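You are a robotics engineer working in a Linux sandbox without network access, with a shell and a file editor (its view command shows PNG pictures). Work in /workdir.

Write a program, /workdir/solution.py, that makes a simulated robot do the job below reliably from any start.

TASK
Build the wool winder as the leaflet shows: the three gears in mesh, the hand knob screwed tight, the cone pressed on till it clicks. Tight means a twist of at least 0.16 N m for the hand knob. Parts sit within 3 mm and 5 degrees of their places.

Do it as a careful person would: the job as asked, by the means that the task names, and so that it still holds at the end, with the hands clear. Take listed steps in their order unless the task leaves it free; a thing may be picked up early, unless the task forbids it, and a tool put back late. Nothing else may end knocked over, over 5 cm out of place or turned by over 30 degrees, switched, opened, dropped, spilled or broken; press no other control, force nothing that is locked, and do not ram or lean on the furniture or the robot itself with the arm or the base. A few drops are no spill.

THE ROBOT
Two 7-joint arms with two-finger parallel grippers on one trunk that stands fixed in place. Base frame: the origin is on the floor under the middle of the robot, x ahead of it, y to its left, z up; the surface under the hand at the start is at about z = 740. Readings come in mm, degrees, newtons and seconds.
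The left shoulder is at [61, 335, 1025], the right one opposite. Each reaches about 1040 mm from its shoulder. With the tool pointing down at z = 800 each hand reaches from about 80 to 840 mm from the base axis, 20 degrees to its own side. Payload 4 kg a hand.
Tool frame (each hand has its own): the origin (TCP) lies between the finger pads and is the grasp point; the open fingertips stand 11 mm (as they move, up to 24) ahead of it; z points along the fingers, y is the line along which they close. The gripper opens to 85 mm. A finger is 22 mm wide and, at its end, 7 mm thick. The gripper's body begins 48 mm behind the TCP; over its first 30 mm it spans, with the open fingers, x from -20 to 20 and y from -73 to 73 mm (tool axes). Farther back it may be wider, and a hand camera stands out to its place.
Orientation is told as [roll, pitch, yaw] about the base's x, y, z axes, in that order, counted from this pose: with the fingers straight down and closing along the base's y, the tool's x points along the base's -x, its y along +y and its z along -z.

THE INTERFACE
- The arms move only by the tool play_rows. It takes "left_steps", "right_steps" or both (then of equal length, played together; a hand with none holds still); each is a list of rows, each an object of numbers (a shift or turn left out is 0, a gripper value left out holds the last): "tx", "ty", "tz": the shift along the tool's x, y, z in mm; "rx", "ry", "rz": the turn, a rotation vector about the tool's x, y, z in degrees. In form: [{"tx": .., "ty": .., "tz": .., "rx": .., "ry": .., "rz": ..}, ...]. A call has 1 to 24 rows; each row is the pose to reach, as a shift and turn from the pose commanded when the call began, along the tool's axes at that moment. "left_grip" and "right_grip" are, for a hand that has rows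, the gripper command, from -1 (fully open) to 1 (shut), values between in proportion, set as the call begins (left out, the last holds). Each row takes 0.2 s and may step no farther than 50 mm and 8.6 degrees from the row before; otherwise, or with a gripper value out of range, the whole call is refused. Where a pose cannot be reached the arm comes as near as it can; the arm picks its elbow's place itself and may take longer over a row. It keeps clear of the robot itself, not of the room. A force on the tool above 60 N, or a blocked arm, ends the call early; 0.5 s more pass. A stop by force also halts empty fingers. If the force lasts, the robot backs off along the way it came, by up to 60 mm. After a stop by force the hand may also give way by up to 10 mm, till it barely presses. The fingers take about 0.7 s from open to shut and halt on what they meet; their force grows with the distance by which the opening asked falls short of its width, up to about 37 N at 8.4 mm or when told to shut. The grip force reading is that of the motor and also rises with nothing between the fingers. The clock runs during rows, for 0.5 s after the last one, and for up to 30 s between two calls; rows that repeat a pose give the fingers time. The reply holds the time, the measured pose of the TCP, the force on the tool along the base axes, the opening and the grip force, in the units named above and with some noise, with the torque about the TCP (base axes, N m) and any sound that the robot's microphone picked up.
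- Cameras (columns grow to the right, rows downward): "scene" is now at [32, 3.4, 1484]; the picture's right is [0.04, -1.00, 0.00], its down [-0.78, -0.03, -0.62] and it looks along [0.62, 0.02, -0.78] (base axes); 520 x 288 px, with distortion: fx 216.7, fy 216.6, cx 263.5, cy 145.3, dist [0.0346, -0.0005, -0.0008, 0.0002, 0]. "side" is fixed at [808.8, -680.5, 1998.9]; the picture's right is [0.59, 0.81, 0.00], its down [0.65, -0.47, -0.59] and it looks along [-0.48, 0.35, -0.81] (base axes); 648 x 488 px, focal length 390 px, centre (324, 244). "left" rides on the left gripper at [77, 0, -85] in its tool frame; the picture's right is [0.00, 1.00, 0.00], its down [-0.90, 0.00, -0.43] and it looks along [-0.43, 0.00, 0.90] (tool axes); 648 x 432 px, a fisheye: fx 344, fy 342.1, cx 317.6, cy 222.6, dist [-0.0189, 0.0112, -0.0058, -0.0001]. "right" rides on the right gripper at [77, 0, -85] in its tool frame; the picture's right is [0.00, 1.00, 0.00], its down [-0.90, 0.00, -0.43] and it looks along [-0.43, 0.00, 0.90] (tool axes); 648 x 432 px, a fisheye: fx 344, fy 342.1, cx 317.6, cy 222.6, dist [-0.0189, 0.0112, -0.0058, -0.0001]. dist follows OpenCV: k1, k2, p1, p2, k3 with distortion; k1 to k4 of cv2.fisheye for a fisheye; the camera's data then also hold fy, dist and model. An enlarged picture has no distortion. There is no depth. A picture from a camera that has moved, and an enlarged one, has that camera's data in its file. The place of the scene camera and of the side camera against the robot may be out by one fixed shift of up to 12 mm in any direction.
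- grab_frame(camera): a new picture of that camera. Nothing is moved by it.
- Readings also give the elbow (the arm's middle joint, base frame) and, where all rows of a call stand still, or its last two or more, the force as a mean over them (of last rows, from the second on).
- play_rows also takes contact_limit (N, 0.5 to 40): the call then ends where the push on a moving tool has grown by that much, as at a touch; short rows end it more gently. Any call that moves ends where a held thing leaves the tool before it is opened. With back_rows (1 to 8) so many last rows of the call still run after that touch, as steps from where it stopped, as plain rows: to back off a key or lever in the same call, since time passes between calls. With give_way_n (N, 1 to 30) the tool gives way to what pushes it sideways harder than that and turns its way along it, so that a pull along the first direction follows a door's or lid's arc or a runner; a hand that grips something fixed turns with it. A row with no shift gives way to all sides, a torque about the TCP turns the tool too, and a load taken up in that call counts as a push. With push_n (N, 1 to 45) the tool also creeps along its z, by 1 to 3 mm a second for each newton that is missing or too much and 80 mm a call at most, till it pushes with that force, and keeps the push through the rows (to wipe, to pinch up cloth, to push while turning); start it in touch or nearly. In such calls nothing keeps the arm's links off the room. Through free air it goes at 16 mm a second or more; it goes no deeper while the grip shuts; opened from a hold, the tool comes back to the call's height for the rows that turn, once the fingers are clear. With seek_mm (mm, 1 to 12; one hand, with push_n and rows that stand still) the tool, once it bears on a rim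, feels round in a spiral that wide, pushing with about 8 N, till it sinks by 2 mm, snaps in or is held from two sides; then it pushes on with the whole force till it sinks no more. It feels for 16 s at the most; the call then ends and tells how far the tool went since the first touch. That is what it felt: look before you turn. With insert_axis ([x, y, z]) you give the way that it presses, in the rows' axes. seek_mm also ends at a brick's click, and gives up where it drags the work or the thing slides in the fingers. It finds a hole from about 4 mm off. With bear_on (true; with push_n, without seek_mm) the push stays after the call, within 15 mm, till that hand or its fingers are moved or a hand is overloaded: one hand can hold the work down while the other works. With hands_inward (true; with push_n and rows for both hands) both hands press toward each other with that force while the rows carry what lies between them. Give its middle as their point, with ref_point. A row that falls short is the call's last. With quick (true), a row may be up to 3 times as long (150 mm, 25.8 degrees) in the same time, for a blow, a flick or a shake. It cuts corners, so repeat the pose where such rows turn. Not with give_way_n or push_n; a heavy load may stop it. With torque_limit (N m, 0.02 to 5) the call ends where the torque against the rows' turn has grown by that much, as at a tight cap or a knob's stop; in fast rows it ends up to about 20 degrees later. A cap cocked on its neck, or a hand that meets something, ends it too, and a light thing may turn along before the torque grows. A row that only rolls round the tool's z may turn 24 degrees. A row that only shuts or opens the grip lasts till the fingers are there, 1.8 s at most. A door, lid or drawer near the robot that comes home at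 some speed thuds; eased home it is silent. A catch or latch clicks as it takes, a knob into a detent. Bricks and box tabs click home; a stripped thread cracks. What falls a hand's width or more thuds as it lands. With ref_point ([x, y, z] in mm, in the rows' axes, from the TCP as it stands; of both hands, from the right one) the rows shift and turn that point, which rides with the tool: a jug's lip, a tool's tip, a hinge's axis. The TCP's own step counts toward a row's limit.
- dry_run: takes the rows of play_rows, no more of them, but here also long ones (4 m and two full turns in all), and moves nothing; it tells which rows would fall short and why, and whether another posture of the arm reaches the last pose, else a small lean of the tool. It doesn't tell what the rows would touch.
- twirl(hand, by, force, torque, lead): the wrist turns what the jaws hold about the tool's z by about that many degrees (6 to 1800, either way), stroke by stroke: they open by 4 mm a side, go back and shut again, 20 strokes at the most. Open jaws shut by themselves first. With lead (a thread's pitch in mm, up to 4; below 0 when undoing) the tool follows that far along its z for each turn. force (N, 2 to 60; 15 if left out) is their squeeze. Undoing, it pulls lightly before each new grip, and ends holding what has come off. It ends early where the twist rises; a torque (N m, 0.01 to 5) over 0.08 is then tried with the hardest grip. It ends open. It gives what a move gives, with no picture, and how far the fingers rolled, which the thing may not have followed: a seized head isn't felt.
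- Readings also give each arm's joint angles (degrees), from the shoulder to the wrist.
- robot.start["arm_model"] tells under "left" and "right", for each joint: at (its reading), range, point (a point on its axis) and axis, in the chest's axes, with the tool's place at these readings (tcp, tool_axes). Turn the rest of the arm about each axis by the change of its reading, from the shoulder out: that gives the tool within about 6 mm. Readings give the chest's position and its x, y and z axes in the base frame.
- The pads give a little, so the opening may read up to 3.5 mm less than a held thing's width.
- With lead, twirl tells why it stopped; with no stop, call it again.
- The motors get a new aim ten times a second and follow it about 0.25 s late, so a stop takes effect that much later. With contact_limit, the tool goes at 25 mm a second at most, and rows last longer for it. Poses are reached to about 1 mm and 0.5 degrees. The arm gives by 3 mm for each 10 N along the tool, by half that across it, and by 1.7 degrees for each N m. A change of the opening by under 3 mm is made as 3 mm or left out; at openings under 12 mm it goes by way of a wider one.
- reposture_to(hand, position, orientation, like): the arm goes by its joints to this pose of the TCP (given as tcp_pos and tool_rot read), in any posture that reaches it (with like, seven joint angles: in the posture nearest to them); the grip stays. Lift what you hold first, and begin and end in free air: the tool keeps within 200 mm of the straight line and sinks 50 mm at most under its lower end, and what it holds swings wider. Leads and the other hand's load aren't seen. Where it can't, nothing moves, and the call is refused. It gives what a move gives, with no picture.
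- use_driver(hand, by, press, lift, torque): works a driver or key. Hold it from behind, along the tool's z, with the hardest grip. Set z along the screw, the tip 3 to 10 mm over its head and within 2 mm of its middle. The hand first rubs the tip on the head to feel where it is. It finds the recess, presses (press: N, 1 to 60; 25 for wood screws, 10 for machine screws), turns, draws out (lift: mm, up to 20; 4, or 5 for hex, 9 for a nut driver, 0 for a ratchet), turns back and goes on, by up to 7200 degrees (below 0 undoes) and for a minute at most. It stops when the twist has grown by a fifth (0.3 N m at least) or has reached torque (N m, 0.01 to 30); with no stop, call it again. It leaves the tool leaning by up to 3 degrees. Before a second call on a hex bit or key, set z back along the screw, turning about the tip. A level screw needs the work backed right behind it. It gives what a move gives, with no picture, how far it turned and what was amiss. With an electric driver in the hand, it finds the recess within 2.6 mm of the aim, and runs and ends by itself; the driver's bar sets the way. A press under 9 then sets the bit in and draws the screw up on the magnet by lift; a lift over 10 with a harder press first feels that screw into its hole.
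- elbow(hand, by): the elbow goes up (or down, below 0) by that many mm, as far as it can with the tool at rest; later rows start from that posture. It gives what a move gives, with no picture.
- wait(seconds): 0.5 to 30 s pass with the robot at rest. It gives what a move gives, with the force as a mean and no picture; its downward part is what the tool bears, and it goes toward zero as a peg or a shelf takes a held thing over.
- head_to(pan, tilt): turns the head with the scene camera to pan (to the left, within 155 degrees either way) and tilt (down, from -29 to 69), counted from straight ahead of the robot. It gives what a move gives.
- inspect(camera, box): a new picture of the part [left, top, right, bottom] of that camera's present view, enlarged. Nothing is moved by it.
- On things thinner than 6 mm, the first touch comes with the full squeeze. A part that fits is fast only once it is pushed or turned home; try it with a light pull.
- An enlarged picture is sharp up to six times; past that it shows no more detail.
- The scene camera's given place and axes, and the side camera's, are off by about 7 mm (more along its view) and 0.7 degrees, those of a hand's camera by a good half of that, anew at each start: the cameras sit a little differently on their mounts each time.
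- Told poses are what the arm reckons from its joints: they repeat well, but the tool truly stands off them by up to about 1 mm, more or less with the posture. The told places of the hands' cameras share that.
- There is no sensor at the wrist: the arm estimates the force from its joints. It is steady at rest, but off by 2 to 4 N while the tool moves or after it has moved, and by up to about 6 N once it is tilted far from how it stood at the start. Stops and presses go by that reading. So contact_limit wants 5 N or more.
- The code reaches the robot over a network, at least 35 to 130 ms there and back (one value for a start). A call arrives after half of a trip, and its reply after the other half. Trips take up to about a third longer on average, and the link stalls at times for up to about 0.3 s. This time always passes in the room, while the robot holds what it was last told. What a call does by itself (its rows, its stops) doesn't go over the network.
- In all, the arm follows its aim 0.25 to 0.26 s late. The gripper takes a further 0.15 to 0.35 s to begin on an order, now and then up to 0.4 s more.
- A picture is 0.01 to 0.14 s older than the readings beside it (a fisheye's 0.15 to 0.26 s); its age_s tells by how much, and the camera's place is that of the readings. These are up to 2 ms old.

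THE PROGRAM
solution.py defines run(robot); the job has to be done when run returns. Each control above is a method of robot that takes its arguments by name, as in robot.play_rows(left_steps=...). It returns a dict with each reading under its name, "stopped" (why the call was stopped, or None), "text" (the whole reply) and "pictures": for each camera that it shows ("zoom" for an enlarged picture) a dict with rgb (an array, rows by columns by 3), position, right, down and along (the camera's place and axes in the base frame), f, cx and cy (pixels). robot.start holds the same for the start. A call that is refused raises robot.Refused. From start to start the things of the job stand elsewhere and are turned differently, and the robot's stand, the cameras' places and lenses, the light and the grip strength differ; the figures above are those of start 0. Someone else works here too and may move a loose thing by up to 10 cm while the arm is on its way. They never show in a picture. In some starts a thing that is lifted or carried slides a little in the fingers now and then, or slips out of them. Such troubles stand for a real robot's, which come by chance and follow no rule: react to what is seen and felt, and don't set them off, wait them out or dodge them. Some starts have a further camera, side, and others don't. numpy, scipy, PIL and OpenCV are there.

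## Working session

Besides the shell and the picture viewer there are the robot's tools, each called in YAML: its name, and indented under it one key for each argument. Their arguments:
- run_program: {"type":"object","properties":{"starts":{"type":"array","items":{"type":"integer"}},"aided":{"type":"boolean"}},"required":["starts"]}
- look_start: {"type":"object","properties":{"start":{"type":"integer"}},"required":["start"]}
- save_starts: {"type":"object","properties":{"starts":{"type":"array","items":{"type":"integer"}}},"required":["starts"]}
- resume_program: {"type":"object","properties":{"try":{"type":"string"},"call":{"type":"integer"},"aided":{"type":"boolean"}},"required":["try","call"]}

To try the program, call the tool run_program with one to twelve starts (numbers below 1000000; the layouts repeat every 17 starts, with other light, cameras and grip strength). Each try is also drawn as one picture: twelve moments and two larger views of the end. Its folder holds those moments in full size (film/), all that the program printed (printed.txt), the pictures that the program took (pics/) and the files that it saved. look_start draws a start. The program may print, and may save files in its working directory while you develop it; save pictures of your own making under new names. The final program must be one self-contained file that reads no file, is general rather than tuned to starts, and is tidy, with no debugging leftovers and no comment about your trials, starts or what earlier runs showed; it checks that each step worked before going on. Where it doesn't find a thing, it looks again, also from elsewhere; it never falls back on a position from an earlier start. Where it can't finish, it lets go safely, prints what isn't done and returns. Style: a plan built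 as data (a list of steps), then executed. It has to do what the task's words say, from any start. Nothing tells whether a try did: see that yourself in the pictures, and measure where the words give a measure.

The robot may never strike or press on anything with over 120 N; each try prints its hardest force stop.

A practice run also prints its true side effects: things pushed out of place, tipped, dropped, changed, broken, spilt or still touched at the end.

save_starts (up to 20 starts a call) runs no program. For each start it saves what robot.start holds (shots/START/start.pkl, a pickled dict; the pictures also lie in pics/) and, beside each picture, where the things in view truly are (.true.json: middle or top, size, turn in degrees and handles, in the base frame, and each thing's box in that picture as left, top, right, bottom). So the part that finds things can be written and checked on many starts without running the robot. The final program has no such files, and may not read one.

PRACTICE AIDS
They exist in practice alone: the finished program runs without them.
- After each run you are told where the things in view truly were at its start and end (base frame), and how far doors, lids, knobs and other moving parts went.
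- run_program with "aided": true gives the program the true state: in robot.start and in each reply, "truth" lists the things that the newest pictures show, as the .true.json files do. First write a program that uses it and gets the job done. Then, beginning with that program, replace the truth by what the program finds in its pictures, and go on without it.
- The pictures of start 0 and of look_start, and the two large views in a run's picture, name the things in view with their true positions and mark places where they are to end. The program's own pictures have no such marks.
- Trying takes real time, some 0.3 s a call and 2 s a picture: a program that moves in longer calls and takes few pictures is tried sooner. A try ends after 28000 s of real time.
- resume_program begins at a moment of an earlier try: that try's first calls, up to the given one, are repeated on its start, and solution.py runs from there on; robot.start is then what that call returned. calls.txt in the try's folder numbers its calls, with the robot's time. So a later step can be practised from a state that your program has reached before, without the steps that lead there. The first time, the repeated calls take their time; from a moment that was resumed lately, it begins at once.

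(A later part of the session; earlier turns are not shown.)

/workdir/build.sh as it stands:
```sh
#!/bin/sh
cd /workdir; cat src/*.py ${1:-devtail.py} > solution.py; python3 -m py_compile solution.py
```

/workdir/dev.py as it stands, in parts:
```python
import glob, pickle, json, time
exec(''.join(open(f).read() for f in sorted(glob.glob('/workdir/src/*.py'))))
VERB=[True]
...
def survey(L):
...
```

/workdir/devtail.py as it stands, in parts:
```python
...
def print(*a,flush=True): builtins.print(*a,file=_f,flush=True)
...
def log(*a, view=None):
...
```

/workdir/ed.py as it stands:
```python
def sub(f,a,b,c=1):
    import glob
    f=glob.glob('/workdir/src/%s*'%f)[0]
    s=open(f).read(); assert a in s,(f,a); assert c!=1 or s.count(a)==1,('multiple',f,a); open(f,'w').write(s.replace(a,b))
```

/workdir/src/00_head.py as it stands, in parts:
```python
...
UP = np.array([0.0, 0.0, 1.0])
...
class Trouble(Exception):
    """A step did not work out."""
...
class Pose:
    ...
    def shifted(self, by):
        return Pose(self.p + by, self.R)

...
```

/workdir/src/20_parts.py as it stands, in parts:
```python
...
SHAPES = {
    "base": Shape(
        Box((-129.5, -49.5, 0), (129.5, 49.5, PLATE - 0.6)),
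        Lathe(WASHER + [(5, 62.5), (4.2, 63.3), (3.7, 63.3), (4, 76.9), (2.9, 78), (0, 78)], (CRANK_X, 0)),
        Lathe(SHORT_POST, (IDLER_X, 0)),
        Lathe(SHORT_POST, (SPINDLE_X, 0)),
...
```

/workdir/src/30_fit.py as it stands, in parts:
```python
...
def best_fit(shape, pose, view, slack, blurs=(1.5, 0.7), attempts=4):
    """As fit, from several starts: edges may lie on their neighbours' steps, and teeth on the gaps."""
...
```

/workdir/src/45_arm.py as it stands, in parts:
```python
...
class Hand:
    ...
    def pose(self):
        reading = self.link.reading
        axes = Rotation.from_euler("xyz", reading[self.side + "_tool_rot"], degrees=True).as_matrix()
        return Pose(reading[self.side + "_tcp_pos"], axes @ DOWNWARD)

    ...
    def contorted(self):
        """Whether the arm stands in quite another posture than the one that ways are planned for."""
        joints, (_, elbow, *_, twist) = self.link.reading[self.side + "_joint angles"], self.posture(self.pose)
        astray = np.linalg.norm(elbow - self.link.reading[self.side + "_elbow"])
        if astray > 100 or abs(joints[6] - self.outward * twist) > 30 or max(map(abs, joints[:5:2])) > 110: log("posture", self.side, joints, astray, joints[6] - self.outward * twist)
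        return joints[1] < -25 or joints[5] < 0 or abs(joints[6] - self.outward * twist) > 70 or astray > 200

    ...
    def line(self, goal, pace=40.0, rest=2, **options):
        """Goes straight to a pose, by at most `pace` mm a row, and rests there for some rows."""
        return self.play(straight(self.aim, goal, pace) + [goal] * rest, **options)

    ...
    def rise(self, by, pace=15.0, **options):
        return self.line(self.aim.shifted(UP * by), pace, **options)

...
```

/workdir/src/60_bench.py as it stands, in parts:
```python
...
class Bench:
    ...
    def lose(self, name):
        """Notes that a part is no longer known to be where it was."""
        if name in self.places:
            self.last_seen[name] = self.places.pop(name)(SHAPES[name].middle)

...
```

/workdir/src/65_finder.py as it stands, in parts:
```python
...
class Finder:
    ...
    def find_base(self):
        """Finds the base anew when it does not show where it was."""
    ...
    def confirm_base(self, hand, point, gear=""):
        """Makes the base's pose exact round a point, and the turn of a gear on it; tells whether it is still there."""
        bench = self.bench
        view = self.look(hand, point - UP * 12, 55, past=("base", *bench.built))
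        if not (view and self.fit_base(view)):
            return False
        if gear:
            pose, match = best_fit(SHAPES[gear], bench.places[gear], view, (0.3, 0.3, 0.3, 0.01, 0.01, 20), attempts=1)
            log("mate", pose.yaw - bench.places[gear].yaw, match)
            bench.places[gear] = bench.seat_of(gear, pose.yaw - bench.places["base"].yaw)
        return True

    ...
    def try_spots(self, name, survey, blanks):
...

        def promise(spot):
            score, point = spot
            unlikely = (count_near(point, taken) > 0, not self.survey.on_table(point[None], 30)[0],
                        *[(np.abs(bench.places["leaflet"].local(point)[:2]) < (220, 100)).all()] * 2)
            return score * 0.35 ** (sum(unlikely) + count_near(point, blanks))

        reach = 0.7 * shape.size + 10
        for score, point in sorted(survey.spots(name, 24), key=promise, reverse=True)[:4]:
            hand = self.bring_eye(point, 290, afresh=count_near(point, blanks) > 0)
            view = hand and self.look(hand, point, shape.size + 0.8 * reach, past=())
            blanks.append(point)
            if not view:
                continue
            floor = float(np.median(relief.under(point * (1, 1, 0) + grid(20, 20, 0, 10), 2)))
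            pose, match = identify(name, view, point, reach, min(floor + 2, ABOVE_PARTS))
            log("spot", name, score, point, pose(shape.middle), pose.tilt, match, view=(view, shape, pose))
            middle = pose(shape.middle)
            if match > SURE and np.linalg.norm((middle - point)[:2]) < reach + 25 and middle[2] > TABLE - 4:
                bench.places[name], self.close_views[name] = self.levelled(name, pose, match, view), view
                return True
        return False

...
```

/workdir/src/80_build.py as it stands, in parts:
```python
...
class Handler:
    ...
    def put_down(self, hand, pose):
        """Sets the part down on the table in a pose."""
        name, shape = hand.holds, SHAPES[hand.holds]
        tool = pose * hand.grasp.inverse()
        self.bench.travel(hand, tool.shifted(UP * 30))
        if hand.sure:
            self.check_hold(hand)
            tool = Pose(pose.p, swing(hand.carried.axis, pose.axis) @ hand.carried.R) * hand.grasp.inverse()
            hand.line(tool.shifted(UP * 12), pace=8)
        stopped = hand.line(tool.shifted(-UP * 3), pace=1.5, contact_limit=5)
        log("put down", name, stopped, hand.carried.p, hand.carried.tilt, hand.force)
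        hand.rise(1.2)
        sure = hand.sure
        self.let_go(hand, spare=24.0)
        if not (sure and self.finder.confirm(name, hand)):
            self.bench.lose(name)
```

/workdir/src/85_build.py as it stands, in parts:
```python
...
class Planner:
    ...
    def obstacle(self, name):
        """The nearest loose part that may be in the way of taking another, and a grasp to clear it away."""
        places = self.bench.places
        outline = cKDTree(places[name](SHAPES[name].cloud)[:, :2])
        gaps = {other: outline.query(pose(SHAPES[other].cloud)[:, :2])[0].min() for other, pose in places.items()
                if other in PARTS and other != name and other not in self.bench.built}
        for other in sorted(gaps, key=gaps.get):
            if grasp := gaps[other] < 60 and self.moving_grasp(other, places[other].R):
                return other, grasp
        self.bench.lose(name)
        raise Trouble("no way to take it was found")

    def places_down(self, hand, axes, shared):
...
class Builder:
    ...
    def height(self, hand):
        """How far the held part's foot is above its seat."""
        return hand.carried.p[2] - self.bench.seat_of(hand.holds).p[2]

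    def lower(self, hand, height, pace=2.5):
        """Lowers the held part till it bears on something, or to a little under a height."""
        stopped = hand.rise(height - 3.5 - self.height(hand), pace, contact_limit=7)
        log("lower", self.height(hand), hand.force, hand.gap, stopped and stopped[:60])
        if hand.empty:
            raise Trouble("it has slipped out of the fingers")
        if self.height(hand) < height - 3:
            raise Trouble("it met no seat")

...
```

```bash
cd /workdir; cat > t.py <<'E'
from ed import sub
sub('85','''        self.bench.lose(name)
        raise Trouble("no way to take it was found")''','''        self.bench.lose(name)
        self.finder.find_base()
        raise Trouble("no way to take it was found")''')
sub('45','''        if astray > 100 or abs(joints[6] - self.outward * twist) > 30 or max(map(abs, joints[:5:2])) > 110: log("posture", self.side, joints, astray, joints[6] - self.outward * twist)
''','')
sub('65','for score, point in sorted(survey.spots','for _, point in sorted(survey.spots')
sub('65','log("spot", name, score, point,','log("spot", name, point,')
sub('65','''            pose, match = best_fit(SHAPES[gear], bench.places[gear], view, (0.3, 0.3, 0.3, 0.01, 0.01, 20), attempts=1)
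            log("mate", pose.yaw - bench.places[gear].yaw, match)''','''            pose, _ = best_fit(SHAPES[gear], bench.places[gear], view, (0.3, 0.3, 0.3, 0.01, 0.01, 20), attempts=1)
            log("mate", pose.yaw - bench.places[gear].yaw, _)''')
sub('80','''        stopped = hand.line(tool.shifted(-UP * 3), pace=1.5, contact_limit=5)
        log("put down", name, stopped, ''','''        hand.line(tool.shifted(-UP * 3), pace=1.5, contact_limit=5)
        log("put down", name, self.bench.link.reading["stopped"], ''')
sub('85','''        stopped = hand.rise(height - 3.5 - self.height(hand), pace, contact_limit=7)
        log("lower", self.height(hand), hand.force, hand.gap, stopped and stopped[:60])''','''        hand.rise(height - 3.5 - self.height(hand), pace, contact_limit=7)
        log("lower", self.height(hand), hand.force, hand.gap, str(self.bench.link.reading["stopped"])[:60])''')
E
python3 t.py
cat > mkfinal.py <<'E'
import glob,ast,re,sys
src=''.join(open(f).read() for f in sorted(glob.glob('/workdir/src/*.py')))
drop=set()
for n in ast.walk(ast.parse(src)):
    if isinstance(n,ast.Expr) and isinstance(n.value,ast.Call) and getattr(n.value.func,'id','')=='log': drop|=set(range(n.lineno,n.end_lineno+1))
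out=''.join(l for k,l in enumerate(src.splitlines(True),1) if k not in drop)
out=re.sub(r'\n+(# -{20,})',r'\n\n\n\1',out)
tree=ast.parse(out)
# unused locals, arguments and names
names=[n.id for n in ast.walk(tree) if isinstance(n,ast.Name) and isinstance(n.ctx,ast.Load)]+[n.attr for n in ast.walk(tree) if isinstance(n,ast.Attribute) and isinstance(n.ctx,ast.Load)]
for f in ast.walk(tree):
    if isinstance(f,(ast.FunctionDef,ast.ClassDef)) and f.name not in names and not f.name.startswith('__'): print('unused def',f.name)
    if isinstance(f,ast.FunctionDef):
        loads={n.id for n in ast.walk(f) if isinstance(n,ast.Name) and isinstance(n.ctx,ast.Load)}
        st={n.id for n in ast.walk(f) if isinstance(n,ast.Name) and isinstance(n.ctx,ast.Store)}|{a.arg for a in f.args.args}
        u=st-loads-{'_','self'}
        if u: print('unused in',f.name,u)
for n in ast.walk(tree):
    if isinstance(n,ast.Name) and isinstance(n.ctx,ast.Store) and n.id.isupper() and n.id not in names: print('unused const',n.id)
    if isinstance(n,ast.Attribute) and isinstance(n.ctx,ast.Store) and n.attr not in names: print('unused attr',n.attr)
    if isinstance(n,ast.alias) and (n.asname or n.name) not in names: print('unused import',n.name)
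print(len(out.splitlines()),'lines; longest',max(map(len,out.splitlines())), 'over 120:',sum(len(l)>120 for l in out.splitlines()))
open(sys.argv[1] if len(sys.argv)>1 else '/workdir/final.py','w').write(out)
E
python3 mkfinal.py; grep -n "log(" final.py; ./build.sh
```

```text
unused in best_fit {'attempt'}
unused def run
unused in edges {'coarse'}
unused in edges {'coarse'}
unused in put_down {'shape'}
unused def screw
unused def click
2349 lines; longest 138 over 120: 40
392:        self.tone = cv2.GaussianBlur(np.log(self.rgb.astype(np.float32) + 14), (0, 0), 0.9)
644:        tone = cv2.resize(np.log(view.rgb.astype(np.float32) + 14), None, fx=self.shrink, fy=self.shrink,
838:        tone = cv2.GaussianBlur(np.log(view.rgb.astype(np.float32) + 6), (0, 0), 0.7)
```

run_program:
  starts: [137,139,141,144,147,149,135,136,138,140,142,143]
  aided: true

```text
start 137: the program ran to its end; ended at 684 s after 250 calls; force stops 0; side effects: none; picture: runs/026_start137/film.png
truly, at the start (base frame, mm): winder base middle [562.0, -38.0, 779.0], turned 146.0 degrees; large crank gear middle [689.0, 298.0, 769.0], turned -106.0 degrees; idler gear middle [481.0, 358.0, 759.0], turned 82.0 degrees; spindle gear middle [544.0, 116.0, 770.0], turned 80.0 degrees; thrust ring middle [592.0, -341.0, 757.0], turned -89.0 degrees; platter middle [645.0, -245.0, 758.0], turned -89.0 degrees; yarn guide middle [664.0, -316.0, 789.0], turned -55.0 degrees; hand knob middle [429.0, -291.0, 748.0], turned 137.0 degrees; winding cone middle [536.0, -272.0, 764.0], turned -150.0 degrees; winder parts board middle [591.0, -286.0, 752.0], turned -89.0 degrees; gear board middle [595.0, 262.0, 744.0], turned -87.0 degrees; wool winder leaflet middle [857.0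, -5.0, 873.0], turned -93.0 degrees
truly, at the end (base frame, mm): winder base middle [562.0, -38.0, 779.0], turned 146.0 degrees; large crank gear middle [619.0, -76.0, 777.0], turned 145.0 degrees; idler gear middle [557.0, -34.0, 768.0], turned 31.0 degrees; spindle gear middle [527.0, -14.0, 786.0], turned 71.0 degrees; platter middle [527.0, -13.0, 795.0], turned -59.0 degrees; yarn guide middle [472.0, 25.0, 797.0], turned 62.0 degrees; hand knob middle [619.0, -76.0, 812.0], turned 132.0 degrees; winding cone middle [527.0, -14.0, 850.0], turned -97.0 degrees
VERDICT ok

start 139: the program ran to its end; ended at 675 s after 249 calls; force stops 0; side effects: none; picture: runs/026_start139/film.png
truly, at the start (base frame, mm): winder base middle [592.0, -68.0, 779.0], turned 155.0 degrees; large crank gear middle [721.0, 293.0, 769.0], turned 164.0 degrees; idler gear middle [533.0, 259.0, 760.0], turned -98.0 degrees; spindle gear middle [584.0, 136.0, 778.0], turned -137.0 degrees; thrust ring middle [640.0, -380.0, 757.0], turned -90.0 degrees; platter middle [672.0, -268.0, 758.0], turned 94.0 degrees; yarn guide middle [600.0, -461.0, 749.0], turned -19.0 degrees; hand knob middle [465.0, -372.0, 748.0], turned 68.0 degrees; winding cone middle [555.0, -283.0, 764.0], turned 82.0 degrees; winder parts board middle [640.0, -325.0, 752.0], turned -90.0 degrees; gear board middle [643.0, 227.0, 744.0], turned -84.0 degrees
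truly, at the end (base frame, mm): winder base middle [592.0, -68.0, 779.0], turned 155.0 degrees; large crank gear middle [653.0, -97.0, 777.0], turned 155.0 degrees; idler gear middle [585.0, -65.0, 768.0], turned -114.0 degrees; spindle gear middle [553.0, -50.0, 786.0], turned -133.0 degrees; thrust ring middle [654.0, -97.0, 800.0], turned -59.0 degrees; platter middle [553.0, -50.0, 795.0], turned 114.0 degrees; yarn guide middle [492.0, -22.0, 797.0], turned -17.0 degrees; hand knob middle [653.0, -97.0, 812.0], turned 44.0 degrees; winding cone middle [553.0, -50.0, 850.0], turned -44.0 degrees
VERDICT ok

start 141: the program ran to its end; ended at 707 s after 265 calls; force stops 0; side effects: none; picture: runs/026_start141/film.png
truly, at the start (base frame, mm): winder base middle [617.0, 25.0, 779.0], turned 153.0 degrees; large crank gear middle [697.0, 285.0, 769.0], turned 149.0 degrees; idler gear middle [540.0, 291.0, 760.0], turned 76.0 degrees; spindle gear middle [669.0, 166.0, 770.0], turned -11.0 degrees; thrust ring middle [664.0, -282.0, 757.0], turned -89.0 degrees; platter middle [705.0, -200.0, 758.0], turned 62.0 degrees; yarn guide middle [707.0, -305.0, 789.0], turned -69.0 degrees; hand knob middle [476.0, -259.0, 748.0], turned 128.0 degrees; winding cone middle [562.0, -169.0, 764.0], turned -173.0 degrees; gear board middle [641.0, 312.0, 744.0], turned -90.0 degrees; winder parts board middle [662.0, -227.0, 752.0], turned -89.0 degrees; wool winder leaflet middle [917.0, 38.0, 873.0], turned -91.0 degrees
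truly, at the end (base frame, mm): winder base middle [617.0, 25.0, 779.0], turned 153.0 degrees; large crank gear middle [678.0, -5.0, 777.0], turned 154.0 degrees; idler gear middle [611.0, 28.0, 768.0], turned 63.0 degrees; spindle gear middle [579.0, 45.0, 786.0], turned -26.0 degrees; platter middle [579.0, 45.0, 795.0], turned 80.0 degrees; yarn guide middle [519.0, 74.0, 797.0], turned -5.0 degrees; hand knob middle [678.0, -5.0, 812.0], turned 109.0 degrees; winding cone middle [579.0, 45.0, 850.0], turned -45.0 degrees
VERDICT ok
crank gear: it is no longer where it was
idler gear: the left hand was stopped on its way: stopped in row 6 (left hand): the held thing left the tool;

start 144: the program ran to its end; ended at 688 s after 252 calls; force stops 0; side effects: none; picture: runs/026_start144/film.png
truly, at the start (base frame, mm): winder base middle [529.0, 71.0, 779.0], turned -166.0 degrees; large crank gear middle [629.0, 314.0, 769.0], turned -173.0 degrees; idler gear middle [498.0, 385.0, 760.0], turned -106.0 degrees; spindle gear middle [537.0, 261.0, 778.0], turned -78.0 degrees; thrust ring middle [588.0, -292.0, 757.0], turned -97.0 degrees; platter middle [654.0, -204.0, 758.0], turned -97.0 degrees; yarn guide middle [657.0, -305.0, 790.0], turned -97.0 degrees; hand knob middle [430.0, -234.0, 748.0], turned -108.0 degrees; winding cone middle [526.0, -200.0, 764.0], turned 141.0 degrees; winder parts board middle [595.0, -237.0, 752.0], turned -97.0 degrees; gear board middle [596.0, 319.0, 744.0], turned -78.0 degrees
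truly, at the end (base frame, mm): winder base middle [529.0, 71.0, 779.0], turned -166.0 degrees; large crank gear middle [596.0, 88.0, 777.0], turned -166.0 degrees; idler gear middle [522.0, 70.0, 768.0], turned -128.0 degrees; spindle gear middle [488.0, 61.0, 786.0], turned -93.0 degrees; thrust ring middle [595.0, 88.0, 800.0], turned -68.0 degrees; platter middle [487.0, 61.0, 795.0], turned -69.0 degrees; yarn guide middle [423.0, 45.0, 797.0], turned -9.0 degrees; hand knob middle [595.0, 88.0, 812.0], turned -78.0 degrees; winding cone middle [488.0, 61.0, 850.0], turned -58.0 degrees; gear board middle [596.0, 319.0, 744.0], turned -78.0 degrees
VERDICT ok

start 147: the program ran to its end; ended at 708 s after 254 calls; force stops 0; side effects: none; picture: runs/026_start147/film.png
truly, at the start (base frame, mm): winder base middle [571.0, 87.0, 779.0], turned -47.0 degrees; large crank gear middle [623.0, 425.0, 769.0], turned 97.0 degrees; idler gear middle [510.0, 421.0, 760.0], turned 131.0 degrees; spindle gear middle [502.0, 267.0, 778.0], turned -119.0 degrees; thrust ring middle [587.0, -238.0, 757.0], turned -94.0 degrees; platter middle [594.0, -143.0, 758.0], turned 110.0 degrees; yarn guide middle [687.0, -260.0, 789.0], turned -116.0 degrees; hand knob middle [493.0, -255.0, 756.0], turned -133.0 degrees; winding cone middle [454.0, -155.0, 760.0], turned -118.0 degrees; winder parts board middle [591.0, -183.0, 752.0], turned -94.0 degrees; gear board middle [580.0, 350.0, 744.0], turned -93.0 degrees
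truly, at the end (base frame, mm): winder base middle [570.0, 87.0, 779.0], turned -47.0 degrees; large crank gear middle [523.0, 136.0, 777.0], turned -47.0 degrees; idler gear middle [575.0, 82.0, 768.0], turned 95.0 degrees; spindle gear middle [600.0, 55.0, 786.0], turned -118.0 degrees; thrust ring middle [523.0, 136.0, 800.0], turned -64.0 degrees; platter middle [600.0, 55.0, 795.0], turned 124.0 degrees; yarn guide middle [645.0, 6.0, 797.0], turned -88.0 degrees; hand knob middle [523.0, 136.0, 812.0], turned -120.0 degrees; winding cone middle [600.0, 55.0, 850.0], turned 55.0 degrees; gear board middle [580.0, 350.0, 744.0], turned -93.0 degrees
VERDICT ok

start 149: the program ran to its end; ended at 650 s after 243 calls; force stops 0; side effects: none; picture: runs/026_start149/film.png
truly, at the start (base frame, mm): winder base middle [569.0, -167.0, 779.0], turned -18.0 degrees; large crank gear middle [677.0, 222.0, 769.0], turned -169.0 degrees; idler gear middle [557.0, 242.0, 760.0], turned -63.0 degrees; spindle gear middle [619.0, 84.0, 778.0], turned 39.0 degrees; thrust ring middle [638.0, -435.0, 757.0], turned -95.0 degrees; platter middle [700.0, -345.0, 758.0], turned -95.0 degrees; yarn guide middle [707.0, -446.0, 790.0], turned -95.0 degrees; hand knob middle [545.0, -382.0, 756.0], turned -166.0 degrees; winding cone middle [586.0, -330.0, 793.0], turned -95.0 degrees; winder parts board middle [642.0, -380.0, 752.0], turned -95.0 degrees; gear board middle [621.0, 165.0, 744.0], turned -90.0 degrees
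truly, at the end (base frame, mm): winder base middle [569.0, -168.0, 779.0], turned -18.0 degrees; large crank gear middle [505.0, -146.0, 777.0], turned -18.0 degrees; idler gear middle [576.0, -170.0, 768.0], turned -108.0 degrees; spindle gear middle [610.0, -181.0, 786.0], turned 16.0 degrees; thrust ring middle [505.0, -147.0, 800.0], turned -53.0 degrees; platter middle [611.0, -181.0, 795.0], turned -64.0 degrees; yarn guide middle [674.0, -202.0, 797.0], turned -39.0 degrees; hand knob middle [505.0, -146.0, 812.0], turned -139.0 degrees; winding cone middle [610.0, -181.0, 850.0], turned -83.0 degrees
VERDICT ok

start 135: the program ran to its end; ended at 749 s after 281 calls; force stops 0; side effects: none; picture: runs/026_start135/film.png
truly, at the start (base frame, mm): winder base middle [734.0, 43.0, 779.0], turned -82.0 degrees; large crank gear middle [738.0, 301.0, 769.0], turned 126.0 degrees; idler gear middle [605.0, 340.0, 760.0], turned 79.0 degrees; spindle gear middle [608.0, 241.0, 778.0], turned -19.0 degrees; thrust ring middle [704.0, -290.0, 757.0], turned -86.0 degrees; platter middle [729.0, -196.0, 758.0], turned 105.0 degrees; yarn guide middle [747.0, -323.0, 789.0], turned -6.0 degrees; hand knob middle [527.0, -236.0, 748.0], turned 123.0 degrees; winding cone middle [638.0, -194.0, 793.0], turned -86.0 degrees; winder parts board middle [701.0, -235.0, 752.0], turned -86.0 degrees
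truly, at the end (base frame, mm): winder base middle [734.0, 43.0, 779.0], turned -82.0 degrees; large crank gear middle [725.0, 110.0, 777.0], turned -93.0 degrees; idler gear middle [735.0, 36.0, 768.0], turned 112.0 degrees; spindle gear middle [740.0, 0.0, 786.0], turned 97.0 degrees; platter middle [739.0, 0.0, 795.0], turned 38.0 degrees; yarn guide middle [749.0, -66.0, 797.0], turned 62.0 degrees; hand knob middle [725.0, 110.0, 812.0], turned 157.0 degrees; winding cone middle [740.0, 0.0, 850.0], turned -108.0 degrees
VERDICT ok
spindle gear: the left hand was stopped on its way: stopped in row 6 (left hand): the held thing left the tool
hand knob: it is no longer where it was

start 136: the program ran to its end; ended at 732 s after 281 calls; force stops 0; side effects: none; picture: runs/026_start136/film.png
truly, at the start (base frame, mm): winder base middle [567.0, -51.0, 779.0], turned 41.0 degrees; large crank gear middle [701.0, 245.0, 769.0], turned 144.0 degrees; idler gear middle [555.0, 306.0, 759.0], turned 108.0 degrees; spindle gear middle [586.0, 195.0, 778.0], turned 18.0 degrees; thrust ring middle [655.0, -406.0, 757.0], turned -84.0 degrees; platter middle [650.0, -288.0, 758.0], turned 22.0 degrees; yarn guide middle [725.0, -404.0, 790.0], turned -84.0 degrees; hand knob middle [475.0, -365.0, 748.0], turned 139.0 degrees; winding cone middle [510.0, -284.0, 760.0], turned 85.0 degrees; winder parts board middle [649.0, -351.0, 752.0], turned -84.0 degrees; gear board middle [640.0, 205.0, 744.0], turned -90.0 degrees
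truly, at the end (base frame, mm): winder base middle [567.0, -51.0, 779.0], turned 41.0 degrees; large crank gear middle [516.0, -96.0, 777.0], turned 41.0 degrees; idler gear middle [573.0, -47.0, 768.0], turned 79.0 degrees; spindle gear middle [600.0, -23.0, 786.0], turned 6.0 degrees; thrust ring middle [516.0, -97.0, 800.0], turned -43.0 degrees; platter middle [600.0, -23.0, 795.0], turned 41.0 degrees; yarn guide middle [650.0, 21.0, 797.0], turned -148.0 degrees; hand knob middle [516.0, -96.0, 812.0], turned 165.0 degrees; winding cone middle [600.0, -23.0, 850.0], turned 154.0 degrees
VERDICT ok
platter: the right hand was stopped on its way: stopped in row 8 (right hand): the held thing left the tool; t

start 138: the program ran to its end; ended at 697 s after 255 calls; force stops 0; side effects: none; picture: runs/026_start138/film.png
truly, at the start (base frame, mm): winder base middle [580.0, 30.0, 779.0], turned 29.0 degrees; large crank gear middle [664.0, 338.0, 769.0], turned -78.0 degrees; idler gear middle [563.0, 331.0, 760.0], turned -10.0 degrees; spindle gear middle [605.0, 214.0, 778.0], turned 152.0 degrees; thrust ring middle [640.0, -280.0, 757.0], turned -90.0 degrees; platter middle [696.0, -163.0, 758.0], turned -132.0 degrees; yarn guide middle [697.0, -377.0, 750.0], turned -51.0 degrees; hand knob middle [485.0, -253.0, 748.0], turned 148.0 degrees; winding cone middle [554.0, -195.0, 764.0], turned 42.0 degrees; gear board middle [629.0, 310.0, 744.0], turned -78.0 degrees; winder parts board middle [640.0, -225.0, 752.0], turned -90.0 degrees; wool winder leaflet middle [888.0, 69.0, 873.0], turned -87.0 degrees
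truly, at the end (base frame, mm): winder base middle [580.0, 29.0, 779.0], turned 29.0 degrees; large crank gear middle [520.0, -4.0, 777.0], turned 29.0 degrees; idler gear middle [586.0, 33.0, 768.0], turned -35.0 degrees; spindle gear middle [618.0, 50.0, 786.0], turned 134.0 degrees; thrust ring middle [520.0, -4.0, 800.0], turned -72.0 degrees; platter middle [618.0, 50.0, 795.0], turned -121.0 degrees; yarn guide middle [676.0, 83.0, 797.0], turned -143.0 degrees; hand knob middle [520.0, -3.0, 812.0], turned 163.0 degrees; winding cone middle [618.0, 50.0, 850.0], turned -44.0 degrees
VERDICT ok

start 140: the program ran to its end; ended at 696 s after 245 calls; force stops 0; side effects: none; picture: runs/026_start140/film.png
truly, at the start (base frame, mm): winder base middle [580.0, -85.0, 779.0], turned 2.0 degrees; large crank gear middle [732.0, 287.0, 769.0], turned -80.0 degrees; idler gear middle [547.0, 298.0, 760.0], turned 52.0 degrees; spindle gear middle [594.0, 41.0, 753.0], turned -171.0 degrees; thrust ring middle [640.0, -380.0, 757.0], turned -90.0 degrees; platter middle [695.0, -285.0, 758.0], turned -90.0 degrees; yarn guide middle [651.0, -418.0, 789.0], turned 1.0 degrees; hand knob middle [501.0, -339.0, 748.0], turned 34.0 degrees; winding cone middle [551.0, -268.0, 764.0], turned 157.0 degrees; gear board middle [640.0, 202.0, 744.0], turned -92.0 degrees; winder parts board middle [640.0, -325.0, 752.0], turned -90.0 degrees; wool winder leaflet middle [898.0, -56.0, 873.0], turned -90.0 degrees
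truly, at the end (base frame, mm): winder base middle [580.0, -85.0, 779.0], turned 2.0 degrees; large crank gear middle [512.0, -87.0, 777.0], turned 2.0 degrees; idler gear middle [587.0, -84.0, 768.0], turned 16.0 degrees; spindle gear middle [623.0, -83.0, 786.0], turned -144.0 degrees; platter middle [623.0, -83.0, 795.0], turned -70.0 degrees; yarn guide middle [690.0, -81.0, 797.0], turned -87.0 degrees; hand knob middle [512.0, -87.0, 812.0], turned 51.0 degrees; winding cone middle [623.0, -83.0, 850.0], turned -61.0 degrees
VERDICT ok

start 142: the program ran to its end; ended at 703 s after 265 calls; force stops 0; side effects: none; picture: runs/026_start142/film.png
truly, at the start (base frame, mm): winder base middle [559.0, 62.0, 779.0], turned -166.0 degrees; large crank gear middle [740.0, 359.0, 769.0], turned 113.0 degrees; idler gear middle [614.0, 348.0, 760.0], turned -36.0 degrees; spindle gear middle [610.0, 277.0, 778.0], turned 101.0 degrees; thrust ring middle [640.0, -280.0, 757.0], turned -90.0 degrees; platter middle [695.0, -185.0, 758.0], turned -90.0 degrees; yarn guide middle [651.0, -329.0, 781.0], turned -141.0 degrees; hand knob middle [492.0, -260.0, 748.0], turned 3.0 degrees; winding cone middle [491.0, -150.0, 760.0], turned 102.0 degrees; gear board middle [638.0, 302.0, 744.0], turned -84.0 degrees; winder parts board middle [640.0, -225.0, 752.0], turned -90.0 degrees
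truly, at the end (base frame, mm): winder base middle [559.0, 62.0, 779.0], turned -166.0 degrees; large crank gear middle [625.0, 79.0, 777.0], turned -166.0 degrees; idler gear middle [552.0, 61.0, 768.0], turned -75.0 degrees; spindle gear middle [518.0, 52.0, 786.0], turned 85.0 degrees; thrust ring middle [625.0, 79.0, 800.0], turned -78.0 degrees; platter middle [518.0, 52.0, 795.0], turned -61.0 degrees; yarn guide middle [452.0, 35.0, 797.0], turned -67.0 degrees; hand knob middle [625.0, 79.0, 812.0], turned 1.0 degrees; winding cone middle [518.0, 52.0, 850.0], turned -34.0 degrees
VERDICT ok
thrust ring: the right hand was stopped on its way: stopped in row 19 (right hand): the held thing left the to

start 143: the program ran to its end; ended at 753 s after 281 calls; force stops 0; side effects: none; picture: runs/026_start143/film.png
truly, at the start (base frame, mm): winder base middle [536.0, -8.0, 779.0], turned 177.0 degrees; large crank gear middle [666.0, 360.0, 769.0], turned 18.0 degrees; idler gear middle [515.0, 407.0, 759.0], turned 56.0 degrees; spindle gear middle [538.0, 235.0, 778.0], turned 3.0 degrees; thrust ring middle [590.0, -280.0, 757.0], turned -90.0 degrees; platter middle [607.0, -157.0, 758.0], turned -19.0 degrees; yarn guide middle [705.0, -314.0, 755.0], turned 23.0 degrees; hand knob middle [426.0, -259.0, 748.0], turned -124.0 degrees; winding cone middle [425.0, -148.0, 756.0], turned -67.0 degrees; winder parts board middle [590.0, -225.0, 752.0], turned -90.0 degrees; gear board middle [603.0, 320.0, 744.0], turned -80.0 degrees
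truly, at the end (base frame, mm): winder base middle [536.0, -8.0, 779.0], turned 177.0 degrees; large crank gear middle [604.0, -11.0, 777.0], turned 177.0 degrees; idler gear middle [529.0, -7.0, 768.0], turned -17.0 degrees; spindle gear middle [493.0, -5.0, 786.0], turned -2.0 degrees; thrust ring middle [604.0, -12.0, 800.0], turned -132.0 degrees; platter middle [494.0, -5.0, 795.0], turned 10.0 degrees; yarn guide middle [426.0, -1.0, 797.0], turned -131.0 degrees; hand knob middle [604.0, -12.0, 812.0], turned -127.0 degrees; winding cone middle [493.0, -5.0, 850.0], turned -48.0 degrees
VERDICT ok
thrust ring: it is no longer where it was
```

```bash
cd /workdir; for r in runs/02[56]_*; do echo "$r: $(grep ' twirl ' $r/log.txt | tail -1 | cut -d' ' -f5- | cut -c1-200)"; done; for r in runs/02[56]_*; do echo "$r: $(grep -i 'heard' $r/log.txt | grep -iv thud | cut -c1-90 | tr '\n' '|') $(grep ' push ' $r/log.txt | tail -1 | cut -d' ' -f4- | cut -c1-100)"; done
```

```text
runs/025_start101: the twist at the wrist rose to the torque asked for -0.8 [-0.5   1.29 -0.8 ] 0.41 41.1 365.0 
runs/025_start115: the twist at the wrist rose to the torque asked for 0.78 [-0.29 -0.65  0.78] 0.53 41.3 356.0 
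runs/025_start119: the twist at the wrist rose to the torque asked for 1.65 [-0.05  0.26  1.65] 0.81 41.2 369.0 
runs/025_start121: the twist at the wrist rose to the torque asked for -0.71 [ 0.81 -0.07 -0.71] 0.6 41.2 349.0 
runs/025_start123: the twist at the wrist rose to the torque asked for -0.35 [ 0.06 -0.43 -0.35] 0.31 40.9 350.0 
runs/025_start125: the twist at the wrist rose to the torque asked for -0.69 [ 1.16 -1.05 -0.69] 0.78 41.2 350.0 
runs/025_start126: the twist at the wrist rose to the torque asked for 1.04 [-0.25 -2.14  1.04] 0.68 41.6 345.0 
runs/025_start128: the twist at the wrist rose to the torque asked for 0.7 [ 1.02 -1.14  0.7 ] 0.91 41.2 356.0 
runs/025_start129: the twist at the wrist rose to the torque asked for 1.91 [ 0.   -0.99  1.91] 0.05 41.1 350.0 
runs/025_start131: the twist at the wrist rose to the torque asked for -4.8 [-3.07  0.88 -4.8 ] 0.88 41.3 349.0 
runs/025_start133: the twist at the wrist rose to the torque asked for -0.26 [-0.66 -1.66 -0.26] 0.41 41.2 370.0 
runs/025_start134: the twist at the wrist rose to the torque asked for -0.23 [ 0.51  1.07 -0.23] 0.65 41.1 355.0 
runs/026_start135: the twist at the wrist rose to the torque asked for -0.84 [-0.06  1.01 -0.84] 0.71 41.4 340.0 
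runs/026_start136: the twist at the wrist rose to the torque asked for -0.23 [-0.27 -1.64 -0.23] 0.24 41.2 360.0 
runs/026_start137: the twist at the wrist rose to the torque asked for 1.48 [ 0.72 -0.21  1.48] 0.74 40.8 360.0 
runs/026_start138: the twist at the wrist rose to the torque asked for -3.58 [-0.78 -1.49 -3.58] 0.65 41.8 365.0 
runs/026_start139: the twist at the wrist rose to the torque asked for 0.75 [2.18 0.26 0.75] 1.02 40.8 335.0 
runs/026_start140: the twist at the wrist rose to the torque asked for 0.49 [-0.81  0.36  0.49] 0.82 40.8 350.0 
runs/026_start141: the twist at the wrist rose to the torque asked for 1.1 [ 1.54 -0.29  1.1 ] 0.51 41.3 354.0 
runs/026_start142: the twist at the wrist rose to the torque asked for 4.33 [1.24 1.29 4.33] 1.07 41.0 350.0 
runs/026_start143: the twist at the wrist rose to the torque asked for 0.95 [-2.95 -1.45  0.95] 0.64 41.1 361.0 
runs/026_start144: the twist at the wrist rose to the torque asked for 0.07 [ 1.31 -0.18  0.07] 0.83 41.2 360.0 
runs/026_start147: the twist at the wrist rose to the torque asked for -2.48 [-0.62 -1.97 -2.48] 0.43 40.8 360.0 
runs/026_start149: the twist at the wrist rose to the torque asked for -0.36 [-1.4  -1.78 -0.36] 0.35 41.2 356.0 
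runs/025_start101:    ! play_rows ['heard: snap']| push 30 1.5 [746.83   4.59 806.5 ] [-5.7 -2.8 30.6] 30.4 
runs/025_start115:    ! play_rows ['heard: snap']| push 35 0.8 [ 614.47 -182.38  805.8 ] [-6.4 -2.6 34.2] 30.7 
runs/025_start119:    ! play_rows ['heard: snap']| push 24 2.05 [599.37 -22.3  807.05] [-4.7 -1.4 22.7] 32.8 
runs/025_start121:    ! play_rows ['heard: snap']| push 24 1.15 [618.17  50.38 806.15] [-8.  -4.5 23. ] 33.1 
runs/025_start123:    ! play_rows ['heard: snap']| push 35 1.19 [623.47 -82.61 806.19] [-7.  -3.8 34.3] 33.2 
runs/025_start125:    ! play_rows ['heard: snap']| push 35 0.59 [517.25  52.82 805.59] [-4.6 -7.9 34.9] 33.1 
runs/025_start126:    ! play_rows ['heard: snap']| push 24 -0.28 [495.11  -4.76 804.72] [ 0.  -3.4 24.1] 33.7 
runs/025_start128:    ! play_rows ['heard: snap']| push 24 0.64 [623.22   9.33 805.64] [-6.1 -6.3 23.4] 33.5 
runs/025_start129:    ! play_rows ['heard: snap']| push 24 1.46 [659.29 -19.88 806.46] [-8.5  4.9 24.6] 32.6 
runs/025_start131:    ! play_rows ['heard: snap']| push 30 1.09 [563.97  18.59 806.09] [-8.4  3.7 29.5] 33.5 
runs/025_start133:    ! play_rows ['heard: snap']| push 30 1.19 [495.18 -77.21 806.19] [-1.7 -3.4 28.5] 33.2 
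runs/025_start134:    ! play_rows ['heard: snap']| push 30 0.57 [530.81 140.35 805.57] [-8.8 -8.7 29.9] 32.7 
runs/026_start135:    ! play_rows ['heard: snap']| push 35 1.01 [748.74   4.14 806.01] [-4.7 -2.5 34.7] 31.2 
runs/026_start136:    ! play_rows ['heard: snap']| push 24 1.88 [599.98 -22.23 806.88] [-5.4 -4.5 24.3] 33.1 
runs/026_start137:    ! play_rows ['heard: snap']| push 35 -1.62 [529.03 -10.67 803.38] [-4.4 -3.4 34.3] 31.6 
runs/026_start138:    ! play_rows ['heard: snap']| push 24 0.89 [619.12  52.02 805.89] [-4.4 -4.7 24. ] 33.1 
runs/026_start139:    ! play_rows ['heard: snap']| push 24 0.95 [552.49 -51.17 805.95] [-4.4 -5.2 22.5] 33.2 
runs/026_start140:    ! play_rows ['heard: snap']| push 30 0.41 [624.09 -82.92 805.41] [-6.  -4.3 29.7] 33.2 
runs/026_start141:    ! play_rows ['heard: snap']| push 18 1.07 [580.22  44.29 806.07] [-5.5 -3.5 17.7] 33.3 
runs/026_start142:    ! play_rows ['heard: snap']| push 30 0.35 [518.86  50.15 805.35] [-3.  -7.4 29.8] 33.1 
runs/026_start143:    ! play_rows ['heard: snap']| push 24 0.7 [494.5   -4.97 805.7 ] [-3.  -5.3 24.5] 33.6 
runs/026_start144:    ! play_rows ['heard: snap']| push 30 0.54 [487.66  59.75 805.54] [-3.  -7.7 30.4] 33.1 
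runs/026_start147:    ! play_rows ['heard: snap']| push 30 1.18 [598.52  54.1  806.18] [-5.3  6.  29.9] 33.5 
runs/026_start149:    ! play_rows ['heard: snap']| push 30 1.08 [ 613.44 -183.6   806.08] [-7.5 -4.3 29.3] 30.4 
```

View /workdir/runs/026_start143/film.png

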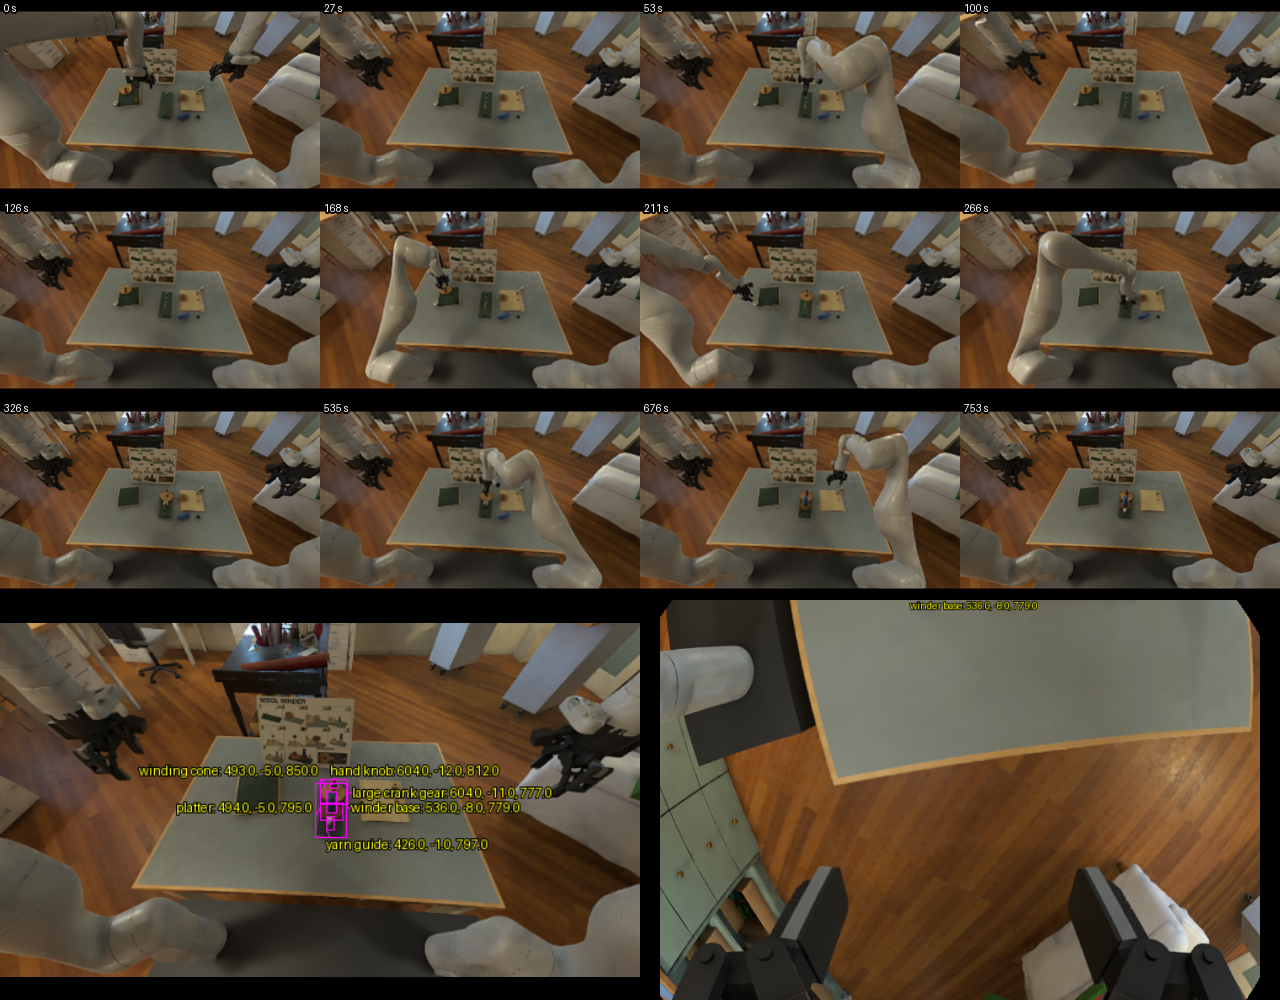

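```bash
cd /workdir; cp -r src src_v2; grep -n '.\{121,\}' src/*.py | grep -v 'log("'
```

```text
src/10_shapes.py:100:        return Lathe([(0, self.low), (self.radius, self.low), (self.radius, self.high), (0, self.high)]).surface(spacing)
src/20_parts.py:13:        Lathe([(0, PLATE), (12, PLATE), (12, 29), (11.1, 30), (6.1, 30), (5.4, 29.3), (5.4, 16), (0, 16)], (SOCKET_X, 0))),
src/20_parts.py:27:    "thrust ring": Shape(Lathe([(5.35, 0.7), (6, 0), (12.45, 0), (13, 0.7), (13, 4.2), (12.45, 5), (6, 5), (5.35, 4.3)])),
src/20_parts.py:28:    "hand knob": Shape(Lathe([(4.35, 0.9), (5.05, 0), (8.6, 0), (9, 0.6), (9, 5.1), (13.1, 5.1), (13.9, 6.2), (13.9, 14.8),
src/20_parts.py:30:    "platter": Shape(Lathe([(7.4, 0), (40.1, 0), (41.1, 0.9), (41.1, 4.8), (40.1, 6), (16, 6), (16, 18.8), (15, 20), (8, 20),
src/20_parts.py:32:    "winding cone": Shape(Lathe([(7.2, 1), (8.4, 0), (16.8, 0), (18.2, 1), (13.6, 80.6), (14.9, 87), (11.9, 90), (0, 90)])),
src/20_parts.py:33:    "yarn guide": Shape(Lathe([(0, 0), (3.8, 0), (5, 1.2), (5, 16), (7, 16), (8, 17), (8, 60), (11, 60), (11, 65), (7, 69),
src/20_parts.py:61:    "spindle gear": Part(SPINDLE_X, seat=SEAT, entry=38, tips=(36, 46), sides=(44, 51, 26, 6), unders=(19,), leans=((86, 36), (102, 36))),
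src/20_parts.py:67:    "winding cone": Part(SPINDLE_X, seat=SEAT + 49, entry=SEAT + 61, tips=(57,), sides=(45, 58, 32), unders=(25,), leans=((93, 48),)),
src/30_fit.py:98:            self.offsets, self.strengths = view.steps_across(self.pixels, self.normals, math.ceil(reach * self.scale) + 2)
src/30_fit.py:145:        table = np.stack([(self.strengths * np.exp(-0.5 * ((self.offsets - t) / self.near) ** 2)).max(1) for t in ticks], 1)
src/30_fit.py:148:        spread = np.linalg.cholesky(np.linalg.inv(rows.T @ (rows * shares[:, None]) / (0.6 * self.scale) ** 2 + 2 * firmness))
src/30_fit.py:171:        firmness[12 + 3 * k:15 + 3 * k, 12 + 3 * k:15 + 3 * k] = np.linalg.inv(0.04 * np.eye(3) + np.outer(depth, depth))
src/35_search.py:88:            score, slide = self.slide(shape, self.place(shape, axes, cell), math.ceil(reach * self.shrink * self.view.scale(point)))
src/38_survey.py:49:        (("cream", "wood"), SHAPES["leaflet"].face(np.linspace(-0.94, 0.94, 8)[:, None], np.linspace(0.04, 0.96, 5)), 1.0),
src/38_survey.py:72:    PLACES = np.stack(np.meshgrid(np.arange(200.0, 1100, CELL), np.arange(-800.0, 800, CELL), [TABLE], indexing="ij"), -1)[:, :, 0]
src/38_survey.py:89:        samples = cv2.remap(tint, pixels, None, cv2.INTER_NEAREST)[cv2.remap(clear, pixels, None, cv2.INTER_NEAREST) > 0]
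src/38_survey.py:106:                total = total + seen * np.float32(ahead * view.focal[0] / np.linalg.norm(points - view.camera.p, axis=-1))[..., None]
src/38_survey.py:125:        """The pose in which a big thing's pattern fits best: near a former pose if one is given, and away from blanks."""
src/38_survey.py:140:            score = sum(chart[i:i + rows:stride, j:j + columns:stride] for (chart, _), (i, j, _) in zip(terms, cells)) - malus
src/45_arm.py:29:    return Shape(*(Box(np.multiply(a, (1, side, 1)), np.multiply(b, (1, side, 1))) for a, b in halves for side in (1, -1)),
src/45_arm.py:185:                dict(zip(("tx", "ty", "tz", "rx", "ry", "rz"), map(float, np.r_[row.p, turn_of(row.R)]))) for row in rows]
src/45_arm.py:278:    return [Pose(start.p + (goal.p - start.p) * k / count, turn(change * k / count) @ start.R) for k in range(1, count + 1)]
src/45_arm.py:354:            keys = [np.r_[start.p, first], *(np.r_[p, yaw, 0, 0] for p, yaw in zip(places, yaws)), np.r_[goal.p, yaws[1], last[1:]]]
src/45_arm.py:357:    plain = [np.r_[hand.shoulder + unit((end[:3] - hand.shoulder) * (1, 1, 0)) * 520 + UP * 230, 0, 80, end[5]] for end in ends]
src/65_finder.py:64:            view.blockers = [b for b in view.blockers if b[0] is not leaflet] + [(leaflet, self.bench.places["leaflet"])]
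src/65_finder.py:111:                    pose, match = fit(bench.assembly(), start, [view], (10, 10, 0.01, 0.001, 0.001, 3), (6, 4, 2.5, 1.5, 0.7, 0.3))
src/65_finder.py:282:        start = pose.turned(swing(pose.axis, -UP if overturned else UP), foot).shifted(sight * (floor - foot[2]) / sight[2])
src/70_grasp.py:28:    firm, touched = (np.max(2 * y[(across < 11 + rim) & (behind > -rim) & (behind < 40)], initial=0) for rim in (-1.5, 1.5))
src/70_grasp.py:58:            yield ("side", height, lean, side, inset), tool, width, costs[height] + abs(lean - 60) / 60 + 5 / inset + abs(roll) / 20
src/70_grasp.py:106:        if relief.room(cloud, 2) > (0.5 if planned else -0.7) and relief.room_for_arm(hand, tool) > (3 if planned else -1):
src/70_grasp.py:117:    """Ways to pass a held part to the other hand, which takes it by its top: a cost, the giver's pose, the taker's grasp."""
src/70_grasp.py:139:            grasp = Grasp(other, tools[other].shifted(lift), tools[other].inverse() * pose, taken_width, taken_width + 16, (), 0.0)
src/80_build.py:65:                far = max((fit(shape, start, [view], (4, 1, 4, 3, 10, 8), (3, 2, 1.2, 0.7, 0.3)) for start in starts), key=match_of)
src/80_build.py:97:                other.glide(goal.shifted(-back * goal.axis), pace=12 if back else 5, grip=grasp.opening, contact_limit=8)
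src/85_build.py:41:            return [(1.5 * (yaw != 0) + abs(yaw) / 40, bench.seat_of(step.part, yaw)) for yaw in wrap(yaws) if abs(yaw) <= 105]
src/85_build.py:61:        for place, floor in zip(places[level & (floors < TABLE + BOARD + 1)], floors[level & (floors < TABLE + BOARD + 1)]):
src/85_build.py:62:            strains = [min(other.strain(Pose(place + UP * 40, attitude(yaw))) for yaw in (0, 90, 180, 270)) for other in bench.hands]
src/85_build.py:150:        ring = mouth + np.array([r * heading(a) - UP * z for a in range(0, 360, 30) for r, z in ((8, 0), (16, 15), (32, 15))])
src/85_build.py:376:        print(f"Stopped, {trouble}. Not done:", ", ".join(step.part for step in PLAN if step.part not in builder.bench.built))
```

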